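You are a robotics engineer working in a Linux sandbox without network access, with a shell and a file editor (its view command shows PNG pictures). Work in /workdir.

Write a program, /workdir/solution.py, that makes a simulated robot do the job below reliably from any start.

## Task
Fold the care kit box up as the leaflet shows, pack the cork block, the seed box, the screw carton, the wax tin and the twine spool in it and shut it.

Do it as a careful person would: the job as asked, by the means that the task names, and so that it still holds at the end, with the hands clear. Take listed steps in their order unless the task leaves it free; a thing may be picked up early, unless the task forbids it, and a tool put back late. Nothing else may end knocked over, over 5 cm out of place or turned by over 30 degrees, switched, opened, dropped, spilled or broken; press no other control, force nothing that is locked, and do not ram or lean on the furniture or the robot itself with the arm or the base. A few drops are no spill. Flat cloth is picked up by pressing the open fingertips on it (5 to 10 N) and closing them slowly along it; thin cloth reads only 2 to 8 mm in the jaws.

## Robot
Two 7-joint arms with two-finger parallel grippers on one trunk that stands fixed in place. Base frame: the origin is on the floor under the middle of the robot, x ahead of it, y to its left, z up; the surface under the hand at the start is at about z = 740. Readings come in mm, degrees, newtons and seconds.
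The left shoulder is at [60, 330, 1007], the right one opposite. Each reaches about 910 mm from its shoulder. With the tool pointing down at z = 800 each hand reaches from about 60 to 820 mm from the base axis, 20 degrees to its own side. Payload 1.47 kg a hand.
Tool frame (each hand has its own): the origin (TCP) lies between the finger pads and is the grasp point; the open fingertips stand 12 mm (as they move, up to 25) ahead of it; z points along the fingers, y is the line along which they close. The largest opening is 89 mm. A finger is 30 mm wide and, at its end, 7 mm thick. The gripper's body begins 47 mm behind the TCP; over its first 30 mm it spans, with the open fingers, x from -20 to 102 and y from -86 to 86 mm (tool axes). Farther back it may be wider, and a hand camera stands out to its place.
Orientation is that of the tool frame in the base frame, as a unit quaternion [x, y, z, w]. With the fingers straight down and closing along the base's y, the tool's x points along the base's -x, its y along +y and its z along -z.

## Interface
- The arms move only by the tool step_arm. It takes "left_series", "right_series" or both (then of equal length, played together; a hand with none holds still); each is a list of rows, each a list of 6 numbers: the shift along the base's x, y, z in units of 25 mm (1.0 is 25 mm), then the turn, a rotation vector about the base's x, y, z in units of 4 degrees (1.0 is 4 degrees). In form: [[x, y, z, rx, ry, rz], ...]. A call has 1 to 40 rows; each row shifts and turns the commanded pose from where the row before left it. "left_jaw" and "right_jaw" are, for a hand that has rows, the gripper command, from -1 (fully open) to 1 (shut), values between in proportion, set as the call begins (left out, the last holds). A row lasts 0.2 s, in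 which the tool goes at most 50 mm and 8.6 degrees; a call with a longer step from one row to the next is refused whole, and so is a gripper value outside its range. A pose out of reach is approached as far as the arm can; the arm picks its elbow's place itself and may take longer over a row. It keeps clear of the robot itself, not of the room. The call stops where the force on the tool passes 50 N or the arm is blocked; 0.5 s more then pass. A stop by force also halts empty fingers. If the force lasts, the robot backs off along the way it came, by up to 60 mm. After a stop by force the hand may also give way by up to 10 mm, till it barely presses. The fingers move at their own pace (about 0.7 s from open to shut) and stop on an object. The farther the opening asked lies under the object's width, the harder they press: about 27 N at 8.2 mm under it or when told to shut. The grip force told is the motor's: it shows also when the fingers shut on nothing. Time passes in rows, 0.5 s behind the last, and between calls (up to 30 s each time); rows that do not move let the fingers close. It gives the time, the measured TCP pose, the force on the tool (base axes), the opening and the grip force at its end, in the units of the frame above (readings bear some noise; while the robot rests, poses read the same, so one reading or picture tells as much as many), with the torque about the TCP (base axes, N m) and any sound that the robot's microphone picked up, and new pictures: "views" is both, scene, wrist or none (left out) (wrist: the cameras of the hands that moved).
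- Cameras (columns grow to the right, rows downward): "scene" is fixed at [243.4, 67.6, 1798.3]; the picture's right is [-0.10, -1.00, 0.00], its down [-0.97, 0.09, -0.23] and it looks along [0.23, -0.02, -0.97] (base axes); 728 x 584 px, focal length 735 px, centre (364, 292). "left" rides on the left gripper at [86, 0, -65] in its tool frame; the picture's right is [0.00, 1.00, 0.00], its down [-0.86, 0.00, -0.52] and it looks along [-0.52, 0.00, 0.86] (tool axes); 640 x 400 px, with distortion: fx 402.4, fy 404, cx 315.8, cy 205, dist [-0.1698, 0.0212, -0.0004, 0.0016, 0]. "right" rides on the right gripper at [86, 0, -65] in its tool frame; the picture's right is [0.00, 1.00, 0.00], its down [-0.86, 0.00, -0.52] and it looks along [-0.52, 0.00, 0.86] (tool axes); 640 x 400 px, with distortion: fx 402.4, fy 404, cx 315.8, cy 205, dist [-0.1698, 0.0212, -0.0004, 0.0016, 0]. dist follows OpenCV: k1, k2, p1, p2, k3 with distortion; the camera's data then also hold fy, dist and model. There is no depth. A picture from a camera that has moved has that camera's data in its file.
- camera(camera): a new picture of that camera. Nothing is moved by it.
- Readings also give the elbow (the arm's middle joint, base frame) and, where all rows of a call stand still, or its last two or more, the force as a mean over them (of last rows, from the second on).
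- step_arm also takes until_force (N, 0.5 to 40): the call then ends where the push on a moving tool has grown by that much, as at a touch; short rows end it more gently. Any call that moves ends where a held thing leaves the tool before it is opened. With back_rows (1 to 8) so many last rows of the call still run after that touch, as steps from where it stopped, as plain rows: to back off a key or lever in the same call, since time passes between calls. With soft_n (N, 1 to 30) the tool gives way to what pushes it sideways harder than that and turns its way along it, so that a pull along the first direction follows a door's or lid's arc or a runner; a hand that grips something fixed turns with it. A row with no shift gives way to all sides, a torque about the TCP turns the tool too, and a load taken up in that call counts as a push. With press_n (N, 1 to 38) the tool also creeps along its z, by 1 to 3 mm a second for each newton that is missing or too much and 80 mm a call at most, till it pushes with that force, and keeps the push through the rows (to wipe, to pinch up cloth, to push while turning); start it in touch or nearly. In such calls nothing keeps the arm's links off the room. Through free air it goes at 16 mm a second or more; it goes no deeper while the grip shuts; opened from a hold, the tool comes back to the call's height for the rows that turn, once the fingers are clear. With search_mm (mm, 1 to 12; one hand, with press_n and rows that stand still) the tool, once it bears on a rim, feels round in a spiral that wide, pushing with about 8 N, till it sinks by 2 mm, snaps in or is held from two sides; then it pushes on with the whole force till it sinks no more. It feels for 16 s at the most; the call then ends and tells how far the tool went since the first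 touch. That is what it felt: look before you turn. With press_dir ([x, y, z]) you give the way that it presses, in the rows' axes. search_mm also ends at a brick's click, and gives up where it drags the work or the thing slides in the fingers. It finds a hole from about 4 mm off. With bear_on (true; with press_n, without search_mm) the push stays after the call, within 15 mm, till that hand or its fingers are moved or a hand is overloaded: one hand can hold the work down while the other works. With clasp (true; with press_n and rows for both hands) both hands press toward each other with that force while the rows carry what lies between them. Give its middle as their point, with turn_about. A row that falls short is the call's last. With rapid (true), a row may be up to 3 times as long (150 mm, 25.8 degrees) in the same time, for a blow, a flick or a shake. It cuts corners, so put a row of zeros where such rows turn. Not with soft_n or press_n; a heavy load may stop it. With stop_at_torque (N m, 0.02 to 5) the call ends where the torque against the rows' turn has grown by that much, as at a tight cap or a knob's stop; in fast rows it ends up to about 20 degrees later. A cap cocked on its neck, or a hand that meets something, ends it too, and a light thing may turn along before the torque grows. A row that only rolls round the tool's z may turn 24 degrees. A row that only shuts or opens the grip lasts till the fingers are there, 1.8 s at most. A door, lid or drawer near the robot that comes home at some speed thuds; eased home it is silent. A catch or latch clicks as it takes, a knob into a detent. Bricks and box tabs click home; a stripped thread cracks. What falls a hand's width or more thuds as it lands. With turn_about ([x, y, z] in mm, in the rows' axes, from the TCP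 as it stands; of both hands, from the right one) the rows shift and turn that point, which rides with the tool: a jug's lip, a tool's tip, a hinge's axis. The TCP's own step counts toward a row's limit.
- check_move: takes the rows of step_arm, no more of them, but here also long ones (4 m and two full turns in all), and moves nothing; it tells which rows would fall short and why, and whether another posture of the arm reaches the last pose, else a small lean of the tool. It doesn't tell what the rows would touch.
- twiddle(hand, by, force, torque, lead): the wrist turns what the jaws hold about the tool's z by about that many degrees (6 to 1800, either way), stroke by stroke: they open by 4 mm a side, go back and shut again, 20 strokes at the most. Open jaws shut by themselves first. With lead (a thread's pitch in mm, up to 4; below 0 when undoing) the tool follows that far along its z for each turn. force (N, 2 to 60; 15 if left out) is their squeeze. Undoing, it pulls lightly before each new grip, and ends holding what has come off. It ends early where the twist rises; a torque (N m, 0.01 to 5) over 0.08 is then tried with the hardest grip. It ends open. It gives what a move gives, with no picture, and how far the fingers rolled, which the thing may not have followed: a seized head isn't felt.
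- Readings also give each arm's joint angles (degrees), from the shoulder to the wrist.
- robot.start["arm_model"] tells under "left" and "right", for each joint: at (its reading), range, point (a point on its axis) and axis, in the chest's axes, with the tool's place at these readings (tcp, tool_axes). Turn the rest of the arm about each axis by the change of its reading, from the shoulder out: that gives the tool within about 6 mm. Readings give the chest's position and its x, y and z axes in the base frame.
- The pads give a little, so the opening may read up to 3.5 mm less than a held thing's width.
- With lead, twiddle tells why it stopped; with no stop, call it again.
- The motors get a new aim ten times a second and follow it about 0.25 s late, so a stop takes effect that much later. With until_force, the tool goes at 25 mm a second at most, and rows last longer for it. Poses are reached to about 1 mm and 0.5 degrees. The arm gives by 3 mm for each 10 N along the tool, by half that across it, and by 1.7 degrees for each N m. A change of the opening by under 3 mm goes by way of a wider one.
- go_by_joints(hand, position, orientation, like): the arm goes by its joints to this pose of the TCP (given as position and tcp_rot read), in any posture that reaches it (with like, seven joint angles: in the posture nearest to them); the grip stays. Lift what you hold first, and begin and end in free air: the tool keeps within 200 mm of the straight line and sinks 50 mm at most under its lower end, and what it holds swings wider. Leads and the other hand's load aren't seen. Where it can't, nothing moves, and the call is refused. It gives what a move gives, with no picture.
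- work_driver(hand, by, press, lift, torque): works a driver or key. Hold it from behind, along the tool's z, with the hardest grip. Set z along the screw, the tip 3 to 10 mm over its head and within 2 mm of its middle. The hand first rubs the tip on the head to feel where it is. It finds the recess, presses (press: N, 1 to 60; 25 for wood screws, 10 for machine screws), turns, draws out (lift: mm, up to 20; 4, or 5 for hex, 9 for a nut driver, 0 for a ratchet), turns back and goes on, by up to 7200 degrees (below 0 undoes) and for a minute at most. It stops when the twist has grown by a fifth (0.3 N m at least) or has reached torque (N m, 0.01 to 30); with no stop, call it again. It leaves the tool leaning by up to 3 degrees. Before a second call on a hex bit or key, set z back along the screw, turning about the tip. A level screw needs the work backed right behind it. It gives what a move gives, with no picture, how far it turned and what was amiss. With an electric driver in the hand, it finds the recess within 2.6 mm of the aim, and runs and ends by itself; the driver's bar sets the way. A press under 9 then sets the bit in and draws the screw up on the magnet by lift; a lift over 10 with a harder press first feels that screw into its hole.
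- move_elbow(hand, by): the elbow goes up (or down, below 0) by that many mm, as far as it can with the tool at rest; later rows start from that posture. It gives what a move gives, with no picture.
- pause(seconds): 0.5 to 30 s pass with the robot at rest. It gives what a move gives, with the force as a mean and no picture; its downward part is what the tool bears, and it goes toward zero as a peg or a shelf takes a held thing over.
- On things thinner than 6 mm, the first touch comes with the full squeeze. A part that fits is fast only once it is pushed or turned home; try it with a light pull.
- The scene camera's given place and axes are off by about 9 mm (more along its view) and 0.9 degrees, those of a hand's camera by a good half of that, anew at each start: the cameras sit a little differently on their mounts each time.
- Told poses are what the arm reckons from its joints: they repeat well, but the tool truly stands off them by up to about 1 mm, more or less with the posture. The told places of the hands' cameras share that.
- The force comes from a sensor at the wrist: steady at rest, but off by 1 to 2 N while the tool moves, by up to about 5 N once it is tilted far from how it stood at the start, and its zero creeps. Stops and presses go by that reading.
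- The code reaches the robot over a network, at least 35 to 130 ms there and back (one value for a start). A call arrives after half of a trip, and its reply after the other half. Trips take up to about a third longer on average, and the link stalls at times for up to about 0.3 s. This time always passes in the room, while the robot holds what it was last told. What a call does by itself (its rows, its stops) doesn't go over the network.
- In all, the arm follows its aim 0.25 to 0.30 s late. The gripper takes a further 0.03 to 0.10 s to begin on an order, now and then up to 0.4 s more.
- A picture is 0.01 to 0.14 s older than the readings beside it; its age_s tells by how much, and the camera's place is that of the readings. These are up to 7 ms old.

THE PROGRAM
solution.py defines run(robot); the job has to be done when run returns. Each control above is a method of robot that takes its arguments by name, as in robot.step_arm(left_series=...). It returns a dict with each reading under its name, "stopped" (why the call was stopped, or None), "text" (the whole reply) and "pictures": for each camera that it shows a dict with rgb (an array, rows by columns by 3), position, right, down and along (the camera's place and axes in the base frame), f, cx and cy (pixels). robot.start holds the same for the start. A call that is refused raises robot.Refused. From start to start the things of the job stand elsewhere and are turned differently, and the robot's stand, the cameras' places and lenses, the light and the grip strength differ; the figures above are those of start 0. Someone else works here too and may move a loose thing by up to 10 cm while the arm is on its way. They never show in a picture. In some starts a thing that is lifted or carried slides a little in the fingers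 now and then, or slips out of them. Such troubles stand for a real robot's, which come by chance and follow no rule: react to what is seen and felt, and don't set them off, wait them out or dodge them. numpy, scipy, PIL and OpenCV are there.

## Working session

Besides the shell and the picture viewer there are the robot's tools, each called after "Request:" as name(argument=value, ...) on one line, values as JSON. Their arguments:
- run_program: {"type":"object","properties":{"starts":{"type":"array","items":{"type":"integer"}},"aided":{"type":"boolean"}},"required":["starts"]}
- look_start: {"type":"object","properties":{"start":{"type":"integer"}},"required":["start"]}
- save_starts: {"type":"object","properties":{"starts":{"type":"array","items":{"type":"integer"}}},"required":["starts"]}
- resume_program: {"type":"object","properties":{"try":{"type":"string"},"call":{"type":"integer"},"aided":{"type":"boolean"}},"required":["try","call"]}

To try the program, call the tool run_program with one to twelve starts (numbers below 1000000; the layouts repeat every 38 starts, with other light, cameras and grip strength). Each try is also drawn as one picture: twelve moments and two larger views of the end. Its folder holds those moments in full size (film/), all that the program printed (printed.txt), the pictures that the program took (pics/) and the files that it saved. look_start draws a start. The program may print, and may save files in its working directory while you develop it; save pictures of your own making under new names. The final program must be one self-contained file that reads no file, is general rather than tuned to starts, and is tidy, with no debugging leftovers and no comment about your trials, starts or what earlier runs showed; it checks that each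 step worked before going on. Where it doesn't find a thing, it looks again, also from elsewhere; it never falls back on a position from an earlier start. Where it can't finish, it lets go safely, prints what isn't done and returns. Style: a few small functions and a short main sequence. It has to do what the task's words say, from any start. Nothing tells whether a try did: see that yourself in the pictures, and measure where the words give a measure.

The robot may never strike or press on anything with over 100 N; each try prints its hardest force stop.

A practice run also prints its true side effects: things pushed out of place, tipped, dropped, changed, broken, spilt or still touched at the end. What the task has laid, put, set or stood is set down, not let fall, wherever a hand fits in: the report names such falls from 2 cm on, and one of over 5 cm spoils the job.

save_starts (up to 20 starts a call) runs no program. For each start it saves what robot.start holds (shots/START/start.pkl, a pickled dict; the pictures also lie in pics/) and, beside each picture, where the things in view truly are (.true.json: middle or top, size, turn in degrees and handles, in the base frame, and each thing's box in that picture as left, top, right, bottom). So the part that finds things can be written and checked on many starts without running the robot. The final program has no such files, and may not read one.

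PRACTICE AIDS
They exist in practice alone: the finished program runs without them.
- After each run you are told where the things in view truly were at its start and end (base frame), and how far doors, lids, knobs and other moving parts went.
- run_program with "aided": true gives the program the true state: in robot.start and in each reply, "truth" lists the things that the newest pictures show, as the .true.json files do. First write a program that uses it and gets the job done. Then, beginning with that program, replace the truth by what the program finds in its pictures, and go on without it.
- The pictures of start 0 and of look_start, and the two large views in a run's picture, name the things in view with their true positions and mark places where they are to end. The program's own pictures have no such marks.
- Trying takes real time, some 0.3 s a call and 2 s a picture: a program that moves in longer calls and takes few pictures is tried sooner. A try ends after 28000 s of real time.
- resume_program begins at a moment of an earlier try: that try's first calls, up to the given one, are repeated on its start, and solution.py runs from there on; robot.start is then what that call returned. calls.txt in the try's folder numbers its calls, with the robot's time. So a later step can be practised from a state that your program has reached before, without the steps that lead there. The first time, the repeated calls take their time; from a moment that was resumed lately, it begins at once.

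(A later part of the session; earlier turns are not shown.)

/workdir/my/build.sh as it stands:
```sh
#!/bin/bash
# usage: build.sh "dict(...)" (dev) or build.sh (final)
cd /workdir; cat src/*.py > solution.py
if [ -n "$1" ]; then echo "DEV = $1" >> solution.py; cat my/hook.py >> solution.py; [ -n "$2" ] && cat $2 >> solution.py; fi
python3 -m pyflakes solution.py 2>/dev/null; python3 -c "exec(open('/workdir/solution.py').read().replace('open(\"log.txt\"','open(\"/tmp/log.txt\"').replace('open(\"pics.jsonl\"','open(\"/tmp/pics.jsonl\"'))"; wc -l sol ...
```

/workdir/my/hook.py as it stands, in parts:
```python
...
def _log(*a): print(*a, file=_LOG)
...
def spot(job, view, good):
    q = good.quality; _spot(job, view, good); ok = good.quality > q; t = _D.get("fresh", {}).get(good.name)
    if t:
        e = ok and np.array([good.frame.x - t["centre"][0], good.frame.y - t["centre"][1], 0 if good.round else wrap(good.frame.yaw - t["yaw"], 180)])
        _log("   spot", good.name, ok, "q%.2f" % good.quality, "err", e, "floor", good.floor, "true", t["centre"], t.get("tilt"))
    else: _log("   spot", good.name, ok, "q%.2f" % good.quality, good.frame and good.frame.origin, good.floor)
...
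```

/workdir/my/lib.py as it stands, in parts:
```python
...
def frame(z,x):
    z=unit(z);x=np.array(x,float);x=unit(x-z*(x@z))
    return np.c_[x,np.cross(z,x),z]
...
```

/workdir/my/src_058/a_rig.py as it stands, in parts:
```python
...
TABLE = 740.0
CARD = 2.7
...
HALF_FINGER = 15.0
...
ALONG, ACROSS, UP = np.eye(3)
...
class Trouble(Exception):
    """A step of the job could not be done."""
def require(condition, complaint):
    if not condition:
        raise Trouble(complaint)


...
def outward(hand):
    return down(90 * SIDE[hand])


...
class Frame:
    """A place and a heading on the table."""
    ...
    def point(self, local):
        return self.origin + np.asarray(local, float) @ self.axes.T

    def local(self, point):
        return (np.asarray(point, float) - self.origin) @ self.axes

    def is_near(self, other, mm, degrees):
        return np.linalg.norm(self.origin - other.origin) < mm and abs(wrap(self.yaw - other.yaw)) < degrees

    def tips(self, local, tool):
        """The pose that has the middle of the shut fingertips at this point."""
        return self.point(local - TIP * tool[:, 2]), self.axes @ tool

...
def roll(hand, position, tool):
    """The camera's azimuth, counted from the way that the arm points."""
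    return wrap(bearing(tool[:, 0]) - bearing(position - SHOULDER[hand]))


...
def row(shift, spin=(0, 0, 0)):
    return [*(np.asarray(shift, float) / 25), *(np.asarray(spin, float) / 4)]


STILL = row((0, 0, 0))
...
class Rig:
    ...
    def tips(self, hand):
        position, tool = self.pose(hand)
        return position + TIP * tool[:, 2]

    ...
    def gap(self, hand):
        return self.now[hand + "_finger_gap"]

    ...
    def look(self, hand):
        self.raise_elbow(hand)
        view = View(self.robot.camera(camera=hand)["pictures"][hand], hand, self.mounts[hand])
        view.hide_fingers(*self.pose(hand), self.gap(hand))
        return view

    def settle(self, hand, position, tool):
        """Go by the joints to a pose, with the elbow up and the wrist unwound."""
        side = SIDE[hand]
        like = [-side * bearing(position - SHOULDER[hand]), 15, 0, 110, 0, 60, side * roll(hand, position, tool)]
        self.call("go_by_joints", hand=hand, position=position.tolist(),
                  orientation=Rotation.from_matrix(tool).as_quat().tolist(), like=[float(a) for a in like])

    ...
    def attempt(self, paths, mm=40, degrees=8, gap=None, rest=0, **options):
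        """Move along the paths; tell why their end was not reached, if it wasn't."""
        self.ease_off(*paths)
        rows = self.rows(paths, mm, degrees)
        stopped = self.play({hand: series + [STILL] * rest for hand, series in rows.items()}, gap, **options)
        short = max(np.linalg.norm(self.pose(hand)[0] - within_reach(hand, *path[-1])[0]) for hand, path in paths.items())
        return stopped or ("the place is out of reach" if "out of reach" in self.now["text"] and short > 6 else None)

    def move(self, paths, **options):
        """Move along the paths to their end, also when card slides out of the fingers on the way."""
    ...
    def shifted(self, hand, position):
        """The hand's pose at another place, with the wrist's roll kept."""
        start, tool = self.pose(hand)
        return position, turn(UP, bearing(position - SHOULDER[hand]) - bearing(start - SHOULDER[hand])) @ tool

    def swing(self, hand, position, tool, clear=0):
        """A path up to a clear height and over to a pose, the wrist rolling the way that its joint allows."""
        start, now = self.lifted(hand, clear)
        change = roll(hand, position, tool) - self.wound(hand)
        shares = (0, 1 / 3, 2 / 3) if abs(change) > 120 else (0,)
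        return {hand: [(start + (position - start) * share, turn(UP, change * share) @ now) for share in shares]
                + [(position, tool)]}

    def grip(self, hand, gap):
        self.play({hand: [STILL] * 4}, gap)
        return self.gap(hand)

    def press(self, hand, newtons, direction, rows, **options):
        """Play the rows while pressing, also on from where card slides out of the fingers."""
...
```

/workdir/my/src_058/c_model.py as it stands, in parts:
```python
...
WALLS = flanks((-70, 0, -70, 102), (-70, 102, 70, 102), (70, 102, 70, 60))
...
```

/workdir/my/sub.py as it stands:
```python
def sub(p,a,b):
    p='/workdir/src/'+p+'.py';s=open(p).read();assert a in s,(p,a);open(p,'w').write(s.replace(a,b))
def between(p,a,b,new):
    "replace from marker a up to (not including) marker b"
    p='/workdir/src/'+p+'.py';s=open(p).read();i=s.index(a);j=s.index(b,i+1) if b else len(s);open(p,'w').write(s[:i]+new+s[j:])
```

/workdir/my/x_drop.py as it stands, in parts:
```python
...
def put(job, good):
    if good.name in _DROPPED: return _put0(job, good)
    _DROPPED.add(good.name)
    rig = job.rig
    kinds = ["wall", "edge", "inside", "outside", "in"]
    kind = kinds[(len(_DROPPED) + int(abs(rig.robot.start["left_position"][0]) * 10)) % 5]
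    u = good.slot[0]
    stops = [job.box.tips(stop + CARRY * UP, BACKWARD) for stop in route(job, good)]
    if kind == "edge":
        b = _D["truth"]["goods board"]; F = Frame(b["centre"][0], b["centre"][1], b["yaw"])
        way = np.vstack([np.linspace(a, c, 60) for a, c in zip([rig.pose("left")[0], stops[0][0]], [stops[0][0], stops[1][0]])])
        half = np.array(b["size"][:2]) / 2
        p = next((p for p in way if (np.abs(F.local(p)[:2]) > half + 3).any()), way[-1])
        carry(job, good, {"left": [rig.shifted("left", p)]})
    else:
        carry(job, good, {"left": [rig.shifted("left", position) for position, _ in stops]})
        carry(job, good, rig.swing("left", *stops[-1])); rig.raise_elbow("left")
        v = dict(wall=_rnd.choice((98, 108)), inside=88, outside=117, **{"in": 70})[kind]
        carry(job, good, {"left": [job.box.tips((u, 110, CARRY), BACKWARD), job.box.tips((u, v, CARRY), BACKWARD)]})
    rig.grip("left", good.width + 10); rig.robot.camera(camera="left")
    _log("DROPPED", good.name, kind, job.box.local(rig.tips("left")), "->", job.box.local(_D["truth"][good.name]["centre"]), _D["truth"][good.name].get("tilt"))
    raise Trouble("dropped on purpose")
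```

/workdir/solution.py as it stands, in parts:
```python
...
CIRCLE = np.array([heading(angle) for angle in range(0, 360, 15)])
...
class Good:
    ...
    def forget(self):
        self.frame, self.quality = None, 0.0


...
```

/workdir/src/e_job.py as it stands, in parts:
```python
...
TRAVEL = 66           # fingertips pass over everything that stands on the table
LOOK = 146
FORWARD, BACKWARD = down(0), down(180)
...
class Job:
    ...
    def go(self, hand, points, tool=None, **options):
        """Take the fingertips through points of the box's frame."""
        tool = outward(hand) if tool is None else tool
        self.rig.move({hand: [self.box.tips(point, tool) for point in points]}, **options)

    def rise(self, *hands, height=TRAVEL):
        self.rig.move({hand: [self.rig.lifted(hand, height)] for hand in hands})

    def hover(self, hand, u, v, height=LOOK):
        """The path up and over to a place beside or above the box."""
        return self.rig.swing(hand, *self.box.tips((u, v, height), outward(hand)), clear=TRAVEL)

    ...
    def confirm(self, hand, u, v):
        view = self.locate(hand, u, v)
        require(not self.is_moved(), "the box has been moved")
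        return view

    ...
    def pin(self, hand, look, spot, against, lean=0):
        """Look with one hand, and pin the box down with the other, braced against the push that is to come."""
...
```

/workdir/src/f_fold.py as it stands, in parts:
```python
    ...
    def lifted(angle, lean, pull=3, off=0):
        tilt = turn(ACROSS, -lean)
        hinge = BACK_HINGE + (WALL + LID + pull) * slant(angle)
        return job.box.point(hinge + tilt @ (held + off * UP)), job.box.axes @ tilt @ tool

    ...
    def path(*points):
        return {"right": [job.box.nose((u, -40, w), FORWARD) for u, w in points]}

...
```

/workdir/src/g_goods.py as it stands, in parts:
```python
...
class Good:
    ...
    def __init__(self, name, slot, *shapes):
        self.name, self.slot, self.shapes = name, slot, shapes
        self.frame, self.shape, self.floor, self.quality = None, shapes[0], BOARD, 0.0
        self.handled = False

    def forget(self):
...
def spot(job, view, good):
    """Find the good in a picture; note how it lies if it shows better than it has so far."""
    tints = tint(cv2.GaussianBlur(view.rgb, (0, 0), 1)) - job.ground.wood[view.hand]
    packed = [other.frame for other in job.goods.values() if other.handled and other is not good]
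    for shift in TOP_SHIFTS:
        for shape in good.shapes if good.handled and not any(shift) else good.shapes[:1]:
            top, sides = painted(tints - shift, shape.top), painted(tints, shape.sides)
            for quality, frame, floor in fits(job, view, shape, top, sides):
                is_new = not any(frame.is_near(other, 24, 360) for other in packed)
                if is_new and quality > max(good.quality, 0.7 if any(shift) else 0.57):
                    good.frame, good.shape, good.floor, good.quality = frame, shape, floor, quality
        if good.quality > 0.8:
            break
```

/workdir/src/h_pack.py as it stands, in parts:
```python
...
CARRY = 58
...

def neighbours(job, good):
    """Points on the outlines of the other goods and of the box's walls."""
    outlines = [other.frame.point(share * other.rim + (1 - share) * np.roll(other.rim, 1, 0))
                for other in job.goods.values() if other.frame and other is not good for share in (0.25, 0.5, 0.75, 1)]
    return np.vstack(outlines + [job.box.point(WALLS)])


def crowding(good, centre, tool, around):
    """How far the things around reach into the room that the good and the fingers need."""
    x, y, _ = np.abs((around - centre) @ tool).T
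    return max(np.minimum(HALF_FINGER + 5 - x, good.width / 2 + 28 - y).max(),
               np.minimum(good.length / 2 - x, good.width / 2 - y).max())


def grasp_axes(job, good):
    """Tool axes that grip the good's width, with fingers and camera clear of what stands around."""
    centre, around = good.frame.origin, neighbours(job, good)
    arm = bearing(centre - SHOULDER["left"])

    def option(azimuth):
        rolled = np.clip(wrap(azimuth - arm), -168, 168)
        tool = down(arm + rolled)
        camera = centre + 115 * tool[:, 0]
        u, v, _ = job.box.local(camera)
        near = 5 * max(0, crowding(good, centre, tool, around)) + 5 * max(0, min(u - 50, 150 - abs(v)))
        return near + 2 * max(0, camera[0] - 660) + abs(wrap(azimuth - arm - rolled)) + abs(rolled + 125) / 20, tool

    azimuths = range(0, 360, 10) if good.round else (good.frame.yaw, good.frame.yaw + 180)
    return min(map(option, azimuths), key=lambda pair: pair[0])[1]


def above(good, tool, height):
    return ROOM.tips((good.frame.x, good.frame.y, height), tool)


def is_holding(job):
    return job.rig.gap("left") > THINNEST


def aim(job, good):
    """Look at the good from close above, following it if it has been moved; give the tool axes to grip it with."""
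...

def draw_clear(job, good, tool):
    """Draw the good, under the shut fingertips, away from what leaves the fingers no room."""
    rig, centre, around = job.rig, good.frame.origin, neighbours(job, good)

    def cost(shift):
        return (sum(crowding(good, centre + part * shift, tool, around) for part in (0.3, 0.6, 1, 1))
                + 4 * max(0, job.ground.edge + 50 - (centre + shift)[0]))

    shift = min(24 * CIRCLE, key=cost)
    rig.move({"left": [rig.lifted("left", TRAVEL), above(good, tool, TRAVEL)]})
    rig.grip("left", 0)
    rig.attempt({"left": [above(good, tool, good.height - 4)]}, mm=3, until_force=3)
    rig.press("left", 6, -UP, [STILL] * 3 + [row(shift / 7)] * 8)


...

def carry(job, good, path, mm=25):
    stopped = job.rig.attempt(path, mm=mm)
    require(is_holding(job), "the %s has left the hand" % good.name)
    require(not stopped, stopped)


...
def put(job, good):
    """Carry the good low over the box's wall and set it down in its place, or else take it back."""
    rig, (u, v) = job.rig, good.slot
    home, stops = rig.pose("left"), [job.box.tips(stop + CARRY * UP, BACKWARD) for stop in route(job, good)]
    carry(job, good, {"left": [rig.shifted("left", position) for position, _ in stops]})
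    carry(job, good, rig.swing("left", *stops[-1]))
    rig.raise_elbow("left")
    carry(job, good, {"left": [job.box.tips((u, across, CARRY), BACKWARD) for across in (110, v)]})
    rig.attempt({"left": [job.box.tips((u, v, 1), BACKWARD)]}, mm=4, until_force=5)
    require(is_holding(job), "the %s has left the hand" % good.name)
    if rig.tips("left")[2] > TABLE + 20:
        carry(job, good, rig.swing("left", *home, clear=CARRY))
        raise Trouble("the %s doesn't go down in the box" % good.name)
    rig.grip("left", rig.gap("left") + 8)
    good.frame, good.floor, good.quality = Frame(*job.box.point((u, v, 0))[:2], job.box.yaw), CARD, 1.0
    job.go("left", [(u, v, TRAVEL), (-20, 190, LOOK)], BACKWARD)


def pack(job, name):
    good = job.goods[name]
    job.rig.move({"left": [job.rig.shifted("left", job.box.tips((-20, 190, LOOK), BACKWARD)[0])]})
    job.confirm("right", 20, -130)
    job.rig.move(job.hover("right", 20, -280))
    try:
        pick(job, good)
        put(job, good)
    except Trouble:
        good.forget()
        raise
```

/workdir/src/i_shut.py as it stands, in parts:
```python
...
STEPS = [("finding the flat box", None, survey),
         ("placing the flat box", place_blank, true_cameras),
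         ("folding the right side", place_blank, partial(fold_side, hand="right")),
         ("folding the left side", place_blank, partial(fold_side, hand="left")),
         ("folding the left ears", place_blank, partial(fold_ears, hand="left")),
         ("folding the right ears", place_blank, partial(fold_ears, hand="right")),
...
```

```bash
cd /workdir && cat src/b_view.py src/c_model.py src/d_ground.py; cat my/pk.sh my/brief.sh my/sub.py
```

```text
# ---------------------------------------------------------------- pictures

class View:
    """A hand camera's picture; mount corrects the camera's place and axes, in its own axes."""

    def __init__(self, picture, hand, mount):
        self.picture, self.hand = picture, hand
        self.rgb = np.array(picture["rgb"], np.float32)
        self.place(mount)

    def place(self, mount):
        told = np.column_stack([self.picture[axis] for axis in ("right", "down", "along")])
        self.position = self.picture["position"] + told @ mount[:3]
        self.axes = told @ Rotation.from_rotvec(np.radians(mount[3:])).as_matrix()

    def pixels(self, points):
        seen = (points - self.position) @ self.axes
        depth = np.maximum(seen[..., 2], 1.0)
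        x, y = seen[..., 0] / depth, seen[..., 1] / depth
        k1, k2, p1, p2, k3 = self.picture["dist"]
        r = np.minimum(x * x + y * y, 1.6)
        bend = 1 + r * (k1 + r * (k2 + r * k3))
        column = x * bend + 2 * p1 * x * y + p2 * (r + 2 * x * x)
        line = y * bend + 2 * p2 * x * y + p1 * (r + 2 * y * y)
        return np.stack([self.picture["cx"] + self.picture["f"] * column,
                         self.picture["cy"] + self.picture["fy"] * line], -1)

    def hide_fingers(self, position, tool, gap):
        for side in (-1, 1):
            for wide, thick, end in ((18, 10, tip_ahead(gap) + 2), (10, 17, tip_ahead(gap) - 7)):
                corners = np.array([(x, side * y, z) for x in (-wide, wide) for y in (gap / 2 - 3, gap / 2 + thick)
                                    for z in (-25, end)])
                outline = cv2.convexHull(self.pixels(position + corners @ tool.T).astype(np.int32))
                cv2.fillConvexPoly(self.rgb, outline, (np.nan,) * 3)

    def colours(self, points, blur=0.7):
        """The colours at a 2-D array of points; NaN where the picture doesn't show them."""
        pixels = np.clip(self.pixels(points), -50, 5000).astype(np.float32)
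        smooth = cv2.GaussianBlur(self.rgb, (0, 0), blur)
        return cv2.remap(smooth, pixels, None, cv2.INTER_LINEAR, borderValue=(np.nan,) * 3)

    def brightness(self, points, blur=0.7):
        return self.colours(points, blur).mean(-1) + 10


def tint(colours):
    """Warmth, greenness and lightness, on a log scale."""
    red, green, blue = np.moveaxis(np.log(colours + 5), -1, 0)
    return np.stack([red - blue, green - (red + blue) / 2, (red + green + blue) / 3], -1)


def grid(xs, ys, height):
    return np.stack(np.broadcast_arrays(xs[:, None], ys[None, :], TABLE + height), -1)


# ---------------------------------------------------------------- finding outlines

# Card is lighter than the table, and yellower than the floor.
CARD_SHADES = np.array([(1 / 3, 1 / 3, 1 / 3), (0.7, 0.7, -0.9), (1, 0, -1)]).T


def edge_points(lines, height=CARD, spacing=7):
    """Rows of point and normal along lines (u0, v0, u1, v1) that have the brighter side on their left."""
    rows = []
    for u0, v0, u1, v1 in lines:
        count = max(1, round(np.hypot(u1 - u0, v1 - v0) / spacing))
        for share in (np.arange(count) + 0.5) / count:
            rows.append([u0 + share * (u1 - u0), v0 + share * (v1 - v0), height, *unit([v1 - v0, u0 - u1, 0])])
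    return np.array(rows)


def on_side(hand, edges):
    """Edges on the left of the box, or their twins on the right."""
    return edges * np.tile([1, SIDE[hand], 1], 2)


def both_sides(edges):
    return np.vstack([on_side(hand, edges) for hand in SIDE])


def slopes(views, xs, ys, height):
    """How clearly the level plane at this height gets brighter along x and along y."""
    total, count = 0.0, 0.0
    for view in views:
        colours = view.colours(grid(xs, ys, height), blur=0.7 * (xs[1] - xs[0]))
        light = np.log(np.maximum(colours @ CARD_SHADES[:, 1], 0) + 10)
        slope = np.array(np.gradient(light))
        slope /= np.hypot(*slope) + 0.08
        total, count = total + np.nan_to_num(slope), count + np.isfinite(slope)
    return (total / np.maximum(count, 1)).astype(np.float32)


def search(views, edges, around, span, yaws, step):
    """The frame, within span of a place, in which the pictures show these edges best."""
    inner = int(span / step)
    outer = inner + int(np.hypot(edges[:, 0], edges[:, 1]).max() / step) + 2
    offsets = step * np.arange(-outer, outer + 1)
    maps = {w: slopes(views, around.x + offsets, around.y + offsets, w) for w in set(edges[:, 2])}
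    best, size = (-np.inf, None), 2 * inner + 1
    for yaw in yaws:
        axes = turn(UP, yaw)
        cells = np.round(edges[:, :3] @ axes.T / step).astype(int) + outer - inner
        score = np.zeros((size, size), np.float32)
        for (i, j, _), (nx, ny, _), w in zip(cells, (edges[:, 3:] @ axes.T).tolist(), edges[:, 2]):
            score -= nx * maps[w][0, i:i + size, j:j + size] + ny * maps[w][1, i:i + size, j:j + size]
        i, j = np.unravel_index(score.argmax(), score.shape)
        if score[i, j] > best[0]:
            best = score[i, j], Frame(around.x + (i - inner) * step, around.y + (j - inner) * step, yaw)
    return best[1]


def trace(view, edges, frame, window):
    """For each edge point: how far along its normal the edge shows (NaN if it doesn't), and if it is in sight."""
    steps = np.arange(-window - 1.5, window + 1.6, 0.25)
    lines = edges[:, None, :3] + steps[:, None] * edges[:, None, 3:]
    along = np.cross(edges[:, None, 3:], UP)
    colours = np.mean([view.colours(frame.point(lines + shift * along)) for shift in (-2.4, -1.2, 0, 1.2, 2.4)], 0)
    in_sight = np.isfinite(colours).all((1, 2))
    shades = np.maximum(np.nan_to_num(colours) @ CARD_SHADES, 0) + 12
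    inside, outside = shades[:, :-12], shades[:, 12:]
    peak = (inside - outside + shades[:, 4:-8] - shades[:, 8:-4]).max(-1).argmax(1)
    clear = (inside / outside).max(-1)[np.arange(len(peak)), peak] > 1.1
    found = in_sight & clear & (peak > 0) & (peak < inside.shape[1] - 1)
    return np.where(found, steps[peak + 6], np.nan), in_sight & (shades[..., 0].max(1) > 55)


def refine(views, edges, frame, mounts=None, windows=(4, 2.5)):
    """Fit the frame to the traced edges; with mounts given, fit the cameras' mounts as well."""
    hands = list(mounts or ())
    for window in windows:
        marks = []
        for view in views:
            offset = trace(view, edges, frame, window)[0]
            model, offset = edges[np.isfinite(offset)], offset[np.isfinite(offset), None]
            spots = model[:, :3] + offset * model[:, 3:]
            pixels = view.pixels(frame.point(spots))
            along = view.pixels(frame.point(spots + np.cross(model[:, 3:], UP))) - pixels
            across = along[:, ::-1] * [1, -1] / np.linalg.norm(along, axis=1, keepdims=True)
            marks.append((view, model[:, :3], pixels, across))

        def misfit(values):
            for k, hand in enumerate(hands):
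                for view in views:
                    if view.hand == hand:
                        view.place(values[3 + 6 * k:9 + 6 * k])
            moved = Frame(*values[:3])
            errors = [((view.pixels(moved.point(points)) - pixels) * across).sum(1)
                      for view, points, pixels, across in marks]
            return np.concatenate(errors + [(values - first) * inertia])

        first = np.concatenate([[frame.x, frame.y, frame.yaw]] + [mounts[hand] for hand in hands])
        inertia = np.repeat([0.05] + [0.3, 1] * len(hands), 3)
        values = least_squares(misfit, first, loss="cauchy", f_scale=window / 3, x_scale="jac").x
        misfit(values)
        frame = Frame(*values[:3])
        for k, hand in enumerate(hands):
            mounts[hand] = values[3 + 6 * k:9 + 6 * k]
    return frame


def agreement(views, edges, frame):
    """The share of the edge points in sight that lie on an edge, in the direction where it is least."""
    matched, seen = np.zeros(2), np.zeros(2)
    for view in views:
        offset, in_sight = trace(view, edges, frame, 3.5)
        matched += (edges[np.abs(np.nan_to_num(offset, nan=9)) < 1.8, 3:5] ** 2).sum(0)
        seen += (edges[in_sight, 3:5] ** 2).sum(0)
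    return (matched / np.maximum(seen, 8)).min()


def shows(view, edges, frame, within=3):
    """Whether the picture shows most of these edges."""
    return np.mean(np.abs(np.nan_to_num(trace(view, edges, frame, within + 1)[0], nan=99)) < within) > 0.5


def fold_angle(view, frame, hinge, out, up, spots, least, sign=1):
    """How far a panel is folded from out toward up: where its edge, swung through the picture, meets a step in light.

    The spots on its edge are given as lengths along the hinge and away from it. With no step, the least angle is told.
    """
    angles = np.arange(least - 2, 120)
    arc = np.outer(np.cos(np.radians(angles)), out) + np.outer(np.sin(np.radians(angles)), up)
    light = view.brightness(frame.point([hinge + along * np.cross(out, up) + away * arc for along, away in spots]))
    steps = sign * np.nan_to_num(light[:, 4:] - light[:, :-4]).mean(0)
    return angles[2 + steps.argmax()] if steps.max() > 14 else least


# ---------------------------------------------------------------- the box

# The left half of each panel's cut edge while it lies flat.
CUTS = {
    "flap": edge_points([(290.6, 0, 290.6, 79), (287.9, 81.7, 256.8, 92.2)]),
    "wing": edge_points([(247.6, 101.7, 236.7, 129.6), (231.7, 132.2, 162.7, 132.2),
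                         (158.8, 130.4, 146.7, 124), (146.7, 124, 134.2, 115.1)]),
    "back wall": edge_points([(115, 101.7, 78, 101.7)]),
    "front wall": edge_points([(-78, 101.7, -115, 101.7)]),
    "back ear": edge_points([(121.9, 116, 121.9, 132), (117.3, 135.2, 101.1, 143.2), (97, 142.9, 72, 142.9)]),
    "side": edge_points([(69, 145, -69, 145)]),
    "front ear": edge_points([(-73, 142.9, -104, 142.9), (-108.1, 142.1, -124.1, 134.1), (-126.4, 132, -126.4, 107)]),
    "inner wall": edge_points([(-129.3, 98.7, -163.3, 96.2), (-164.8, 95, -164.8, 76),
                               (-167.8, 70, -167.8, 42), (-164.8, 36, -164.8, 0)]),
    "slot": edge_points([(-65, 73, -65, 40), (-69.4, 40, -69.4, 73)]),
}
BEHIND_EARS = ("front wall", "back wall")
BLANK = both_sides(np.vstack([cut for panel, cut in CUTS.items() if panel not in BEHIND_EARS]))
BREADTH = (-168, -127, -126, 120, 238, 256, 291), (100, 102, 147, 147, 135, 96, 84)
# What the left camera sees of the folded tray: the front wall's top, and the near side's top and foot.
WALL_TOP = edge_points([(-75.4, 90, -75.4, -90), (-68.1, -90, -68.1, 90)], height=46, spacing=14)
WALL_MIDDLE = WALL_TOP[np.abs(WALL_TOP[:, 1]) < 45]
TRAY = np.vstack([WALL_TOP, edge_points([(62, 103, -60, 103)], height=44.8),
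                  edge_points([(62, 101.5, -60, 101.5)], height=0, spacing=12)])
BACK_HINGE = np.array([74, 0, CARD / 2])
FLAP_HINGE = np.array([256, 0, CARD / 2])
WALL, LID, FLAP = 43.3, 138.7, 35.0


def slant(angle):
    """The direction that rises from u toward w by this angle."""
    return np.array([np.cos(np.radians(angle)), 0, np.sin(np.radians(angle))])


def on_lid(angle, along):
    """The point this far along the lid's outer face, the lid folded by this angle on an upright back wall."""
    return BACK_HINGE + WALL * slant(90.5) + along * slant(90.5 + angle) + CARD / 2 * slant(0.5 + angle)


def flanks(*lines):
    """Points along lines on the left of the box, and their twins on the right."""
    return both_sides(edge_points(lines, height=0))[:, :3]


WALLS = flanks((-70, 0, -70, 102), (-70, 102, 70, 102), (70, 102, 70, 60))

# What the box and the hands need of the table at each stage.
TRAY_ROOM = np.vstack([BLANK[:, :3], flanks((20, 178, -20, 178))])
LID_ROOM = flanks((-76, 110, 130, 110), (130, 132, 290, 132), (180, 166, 216, 166), (290, 50, 420, 50))
PACKING_ROOM = flanks((-76, 112, 80, 112), (90, 150, 215, 150), (215, 60, 360, 60))


# ---------------------------------------------------------------- the table

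class Ground:
    """The table as the survey shows it: its wood's colour, its front edge and the room between things."""

    STEP = 4.0
    RIM = 8.0         # of a thing, that may pass for wood
    XS, YS = np.arange(200, 1000, STEP), np.arange(-720, 640, STEP)

    def __init__(self, views, blank):
        beside = blank.point(BLANK[:, :3] + 12 * BLANK[:, 3:])[None]
        self.wood = {hand: np.nanmedian([tint(view.colours(beside)) for view in views if view.hand == hand], (0, 1, 2))
                     for hand in SIDE}
        cells = grid(self.XS, self.YS, 0)
        tints = np.array([tint(view.colours(cells, blur=2)) - self.wood[view.hand] for view in views])
        seen = np.isfinite(tints[..., 0]).sum(0)
        bare = ((tints[..., 0] > -0.17) & (np.abs(tints[..., 1]) < 0.11)).sum(0) >= 0.4 * seen
        u, v, _ = np.moveaxis(blank.local(cells), -1, 0)
        counted = (seen > 0) & ((np.abs(u - 62) > 235) | (np.abs(v) > 150))
        share = (bare & counted).sum(1) / np.maximum(counted.sum(1), 1)
        first = 3 + np.argmax((share[6:] + share[5:-1] - share[1:-5] - share[:-6])[:80])
        self.edge = self.XS[first]
        bare[:first + 3] = True
        bare |= (np.abs(u - 62) < 232) & (np.abs(v) < np.interp(u, *BREADTH))
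        cores = cv2.morphologyEx((~bare).astype(np.uint8), cv2.MORPH_OPEN, np.ones((5, 5)))
        things = cv2.morphologyEx(cv2.dilate(cores, np.ones((7, 7))) & ~bare, cv2.MORPH_CLOSE, np.ones((15, 15)))
        self.room = self.STEP * (cv2.distanceTransform(1 - things, cv2.DIST_L2, 5)
                                 - cv2.distanceTransform(things, cv2.DIST_L2, 5)) - self.RIM

    def block(self, point):
        """Note that a finger has met a thing here."""
        distance = np.hypot(self.XS[:, None] - point[0], self.YS[None, :] - point[1])
        self.room = np.minimum(self.room, distance - HALF_FINGER - self.RIM)

    def clearance(self, points):
        """How far these points are from the nearest thing; below 0 inside one."""
        i = np.clip(np.round((points[..., 0] - self.XS[0]) / self.STEP).astype(int), 0, len(self.XS) - 1)
        j = np.clip(np.round((points[..., 1] - self.YS[0]) / self.STEP).astype(int), 0, len(self.YS) - 1)
        return self.room[i, j]

    def place(self, x, outline):
        """The frame at this x that keeps the outline clear of things, as near to both arms as may be."""
        def cost(frame):
            return abs(frame.y + 140) + 10 * max(0, 10 - self.clearance(frame.point(outline)).min())
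        return min((Frame(x, y) for y in np.arange(-320, -60, self.STEP)), key=cost)

    def waypoint(self, start, goal):
        """A frame on the way from start to goal that the blank can be slid to in one go."""
        shift, spin = np.array([goal.x - start.x, goal.y - start.y]), wrap(goal.yaw - start.yaw)
        share = min(1, 110 / (np.linalg.norm(shift) + 1e-6), 25 / (abs(spin) + 1e-6))
        if share == 1:
            return goal

        def cost(aside):
            x, y = [start.x, start.y] + share * shift + aside
            frames = [Frame(start.x + part * (x - start.x), start.y + part * (y - start.y),
                            start.yaw + part * share * spin) for part in (0.5, 1)]
            overlap = sum(max(0, 10 - self.clearance(frame.point(BLANK[::3, :3])).min()) for frame in frames)
            return np.linalg.norm(aside) + 10 * overlap + 10 * max(0, self.edge + 40 - x), frames[1]
        asides = [np.array([dx, dy]) for dx in range(-80, 81, 10) for dy in range(-80, 81, 10) if np.hypot(dx, dy) < 81]
        return min(map(cost, asides), key=lambda pair: pair[0])[1]
#!/bin/bash
# packing log, short: pk.sh RUN FROM TO
awk -v a=$2 -v b=$3 '$1+0==a{p=1} $1+0==b{p=0} p' runs/$1/log.txt | grep -vE "recognise True| R \[|PIC right|let_go<let_go|^[0-9]+ t[0-9]+ pack L" | sed -E 's/; the commanded pose.*//; s/ (rbe|lbe|bw|rlw|llw|rs|ls|rfe|lfe|wt|l|iw|fw|lf)=[0-9]+//g; s/^([0-9]+) t[0-9]+ ([a-z_]+)[a-z_<]*/\1 \2/; s/: the force on the tool changed.*//; s/stopped in row/stop/; s/ \(left hand\)//; s/^[0-9]+ look[a-z_<]* PIC left/ PIC/; s/ +/ /g; s/\.0,/,/g' | cut -c1-150
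#!/bin/bash
# key lines of a run's log
for r in "$@"; do echo "## $r"; grep -E "TROUBLE|====|angle|shows|recognise False|out of reach|REFUSED|TRUTH" runs/$r/log.txt | sed 's/==== step/\n=/; s/after call.*//; s/   / /' | cut -c1-150 | tr '\n' ' ' | sed 's/  */ /g; s/ = /\n/g'; echo; done
def sub(p,a,b):
    p='/workdir/src/'+p+'.py';s=open(p).read();assert a in s,(p,a);open(p,'w').write(s.replace(a,b))
def between(p,a,b,new):
    "replace from marker a up to (not including) marker b"
    p='/workdir/src/'+p+'.py';s=open(p).read();i=s.index(a);j=s.index(b,i+1) if b else len(s);open(p,'w').write(s[:i]+new+s[j:])
```

```bash
cd /workdir && cat > /tmp/e.py <<'EOF'
import sys; sys.path.insert(0,'my')
from sub import *
sub('g_goods','if other.handled and other is not good]','if other.handled and other.frame and other is not good]')
sub('g_goods','        self.handled = False\n','        self.handled, self.balked = False, None\n')
between('h_pack','def neighbours','def grasp_axes','''def neighbours(job, good):
    """Points on the outlines of the other goods and of the box's walls."""
    outlines = [other.frame.point(share * other.shape.rim + (1 - share) * np.roll(other.shape.rim, 1, 0))
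                for other in job.goods.values() if other.frame and other is not good for share in (0.25, 0.5, 0.75, 1)]
    return np.vstack(outlines + [job.box.point(WALLS)])


def crowding(shape, centre, tool, around):
    """How far the things around reach into the room that a good and the fingers beside it need."""
    x, y, _ = np.abs((around - centre) @ tool).T
    return max(np.minimum(HALF_FINGER + 5 - x, shape.width / 2 + 28 - y).max(),
               np.minimum(shape.length / 2 - x, shape.width / 2 - y).max())


''')
sub('h_pack','crowding(good, centre, tool, around)) + 5','crowding(good.shape, centre, tool, around)) + 5')
sub('h_pack','if good.round else','if good.shape.round else')
between('h_pack','def draw_clear','def carry','''def has_room(job, good, tool):
    """Whether the fingers fit round the good: by the picture, and by what they have met there before."""
    if good.balked and good.frame.is_near(good.balked, 5, 360):
        return False
    return crowding(good.shape, good.frame.origin, tool, neighbours(job, good)) < 6


def draw_clear(job, good, tool):
    """Draw the good, under the shut fingertips, away from what leaves the fingers no room."""
    rig, centre, around = job.rig, good.frame.origin, neighbours(job, good)

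    def cost(shift):
        return (sum(crowding(good.shape, centre + part * shift, tool, around).clip(-4) for part in (0.3, 0.6, 1, 1, 1))
                + 4 * max(0, job.ground.edge + 50 - (centre + shift)[0]) + np.linalg.norm(shift) / 10)

    shift = min(np.vstack([length * CIRCLE for length in (16, 26, 36)]), key=cost)
    if good.floor == CARD:
        job.pin("left", (10, 120), (40, -72), np.zeros(3))
        tool = outward("left")
    rig.move(rig.swing("left", *above(good, tool, TRAVEL), clear=TRAVEL), gap=0)
    rig.attempt({"left": [above(good, tool, good.floor + 8)]}, mm=3, until_force=3)
    require(rig.tips("left")[2] > TABLE + good.floor + 12, "the %s is not where it was seen" % good.name)
    good.handled = True
    rig.press("left", 6, -UP, [STILL] * 3 + [row(shift / 7)] * 8)


def pick(job, good, tool):
    rig = job.rig
    rig.move({"left": [above(good, tool, CARRY)]}, gap=good.shape.width + 16)
    rig.attempt({"left": [above(good, tool, good.floor + 2)]}, mm=5, until_force=6)
    if rig.tips("left")[2] > TABLE + good.floor + good.shape.height - 6:
        good.balked = good.frame
        raise Trouble("the fingers don't get round the " + good.name)
    good.handled = True
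    rig.grip("left", 0)
    require(is_holding(job), "the %s is not in the hand" % good.name)
    carry(job, good, {"left": [above(good, tool, CARRY)]}, mm=15)


''')
between('h_pack','    rig.grip("left", rig.gap("left") + 8)',None,'''    rig.grip("left", rig.gap("left") + 8)


def is_in_place(job, good):
    return np.linalg.norm(job.box.local(good.frame.origin)[:2] - good.slot) < 12


def confirm_packed(job, good):
    """Look at the good's place; a good that doesn't show clearly there is where the hand has felt it settle."""
    job.rise("left")
    job.go("left", [(*good.slot, 100)], BACKWARD, gap=89)
    good.forget()
    spot(job, job.rig.look("left"), good)
    if good.quality < 0.8:
        good.frame = Frame(*job.box.point((*good.slot, 0))[:2], job.box.yaw)
    require(is_in_place(job, good), "the %s doesn't stay in its place" % good.name)
    good.quality = 1.0


def pack(job, name):
    good = job.goods[name]
    job.rig.move({"left": [job.rig.lifted("left", LOOK),
                           job.rig.shifted("left", job.box.tips((-20, 190, LOOK), BACKWARD)[0])]})
    job.confirm("right", 20, -130)
    job.rig.move(job.hover("right", 20, -280))
    try:
        tool = aim(job, good)
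        if has_room(job, good, tool):
            pick(job, good, tool)
            put(job, good)
            confirm_packed(job, good)
        elif not is_in_place(job, good):
            draw_clear(job, good, tool)
            raise Trouble("the fingers have no room round the " + good.name)
    except Trouble:
        good.forget()
        raise
''')
EOF
python3 /tmp/e.py; sed -i 's/0 if good.round else/0 if good.shape.round else/; s/"floor", good.floor, "true"/"floor", good.floor, "shape", good.shapes.index(good.shape), "true"/' my/hook.py; sed -i 's/good.width + 10/good.shape.width + 10/' my/x_drop.py; cat /tmp/t18.py; grep -n "==== step 1[27]" runs/061*/log.txt | cut -c1-110; grep DROPPED runs/061*/log.txt | cut -c1-140
```

```text
import sys; sys.path.insert(0,'/workdir/my')
from off import *; from sheet import sheet
import cv2
g={}; exec(source(),g)
ims=[];names=[]
class J: pass
for run in sys.argv[1:]:
    st=state(run,12); job=J(); job.ground=g['Ground'].__new__(g['Ground']); job.ground.__dict__.update(st['ground'])
    k=0
    for i,p in shots(run):
        if 'put' in i['where']:
            v=mkview(g,i,p,st['mounts']); job.box=g['Frame'](*i['box']); out=[]
            im=draw(g,v,job.box)
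            for d in g['GOODS'][:k+1]:
                G=g['Good'](*d); g['spot'](job,v,G); t=i['truth'][G.name]
                if G.frame:
                    e=np.array([G.frame.x-t['centre'][0],G.frame.y-t['centre'][1]]); out.append('%s q%.2f e%s'%(G.name[:4],G.quality,e))
                    cv2.polylines(im,[v.pixels(G.frame.point(G.rim+(G.floor+G.height)*g['UP'])).astype(np.int32)],True,(255,0,255))
                else: out.append(G.name[:4]+' none')
            t=i['truth'][g['GOODS'][k][0]]
            print(run,k,v.true.local(t['centre']),t.get('tilt'),' | '.join(out)); k+=1
            if k in(3,5): ims.append(im); names.append(run)
sheet(ims,'/tmp/s.png',3,.66,names)
runs/061_start13/log.txt:306:==== step 12 packing the cork block after call 240 t 450.9 05:57:10
runs/061_start20/log.txt:306:==== step 12 packing the cork block after call 239 t 443.3 05:57:10
runs/061_start21/log.txt:307:==== step 12 packing the cork block after call 241 t 458.3 05:57:27
runs/061_start22/log.txt:308:==== step 12 packing the cork block after call 242 t 468.9 05:57:49
runs/061_start25/log.txt:307:==== step 12 packing the cork block after call 241 t 475.5 05:58:03
runs/061_start26/log.txt:306:==== step 12 packing the cork block after call 240 t 443.1 05:57:22
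runs/061_start27/log.txt:306:==== step 12 packing the cork block after call 240 t 462.1 05:57:35
runs/061_start7/log.txt:313:==== step 12 packing the cork block after call 246 t 472.9 05:58:16
runs/061_start13/log.txt:DROPPED seed box in [-22.6  70.1  57.7] -> [-22.1  71.1  13. ] 0
runs/061_start20/log.txt:DROPPED cork block edge [ 40.9 287.3  58.2] -> [ 42.4 276.5  20. ] 17
runs/061_start20/log.txt:DROPPED seed box inside [-22.   87.7  59.1] -> [-21.9  41.1  13. ] 180
runs/061_start20/log.txt:DROPPED screw carton outside [-23.8 117.3  57.3] -> [-24.1 119.6  54. ] 13
runs/061_start20/log.txt:DROPPED wax tin in [38.3 70.1 58.1] -> [38.4 69.4 14. ] 0
runs/061_start20/log.txt:DROPPED twine spool wall [ 39.4 107.7  57.5] -> [ 40.  111.2  58. ] 11
runs/061_start21/log.txt:DROPPED cork block outside [-23.  117.1  57.2] -> [-22.2 119.   17. ] 90
runs/061_start22/log.txt:DROPPED seed box wall [-22.2  98.3  58.2] -> [-22.6  88.9  21. ] 90
runs/061_start25/log.txt:DROPPED cork block outside [-22.5 116.4  57.7] -> [-22.9 153.4  11. ] 180
runs/061_start26/log.txt:DROPPED cork block edge [-13.4 287.1  58.2] -> [-20.6 289.5  20. ] 16
runs/061_start26/log.txt:DROPPED seed box inside [-22.3  88.3  57.6] -> [-20.7  77.2  21. ] 90
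runs/061_start26/log.txt:DROPPED screw carton outside [-24.  116.2  58.2] -> [-25. 119.  53.] 16
runs/061_start26/log.txt:DROPPED wax tin in [38.3 70.  57.3] -> [40.5 70.8 14. ] 0
runs/061_start26/log.txt:DROPPED twine spool wall [ 39.9 107.9  57.6] -> [ 42.1 111.1  58. ] 9
runs/061_start27/log.txt:DROPPED cork block inside [-22.7  88.   58.7] -> [-25.6  47.5  14. ] 180
runs/061_start7/log.txt:DROPPED cork block in [-22.2  70.3  57.5] -> [-21.8  69.7  14. ] 0
```

```bash
cd /workdir && sed -i 's/good.shape.width + 10/good.shape.width + 26/' my/x_drop.py && cat >> my/x_drop.py <<'EOF'
_insist1 = insist
def insist(job, placing, step):
    try: _insist1(job, placing, step)
    except Trouble:
        if [s[2] for s in STEPS].index(step) < 12: raise
        _log("GAVE UP")
EOF
my/build.sh "dict(tries=6)" my/x_drop.py
```

```text
1581 solution.py
```

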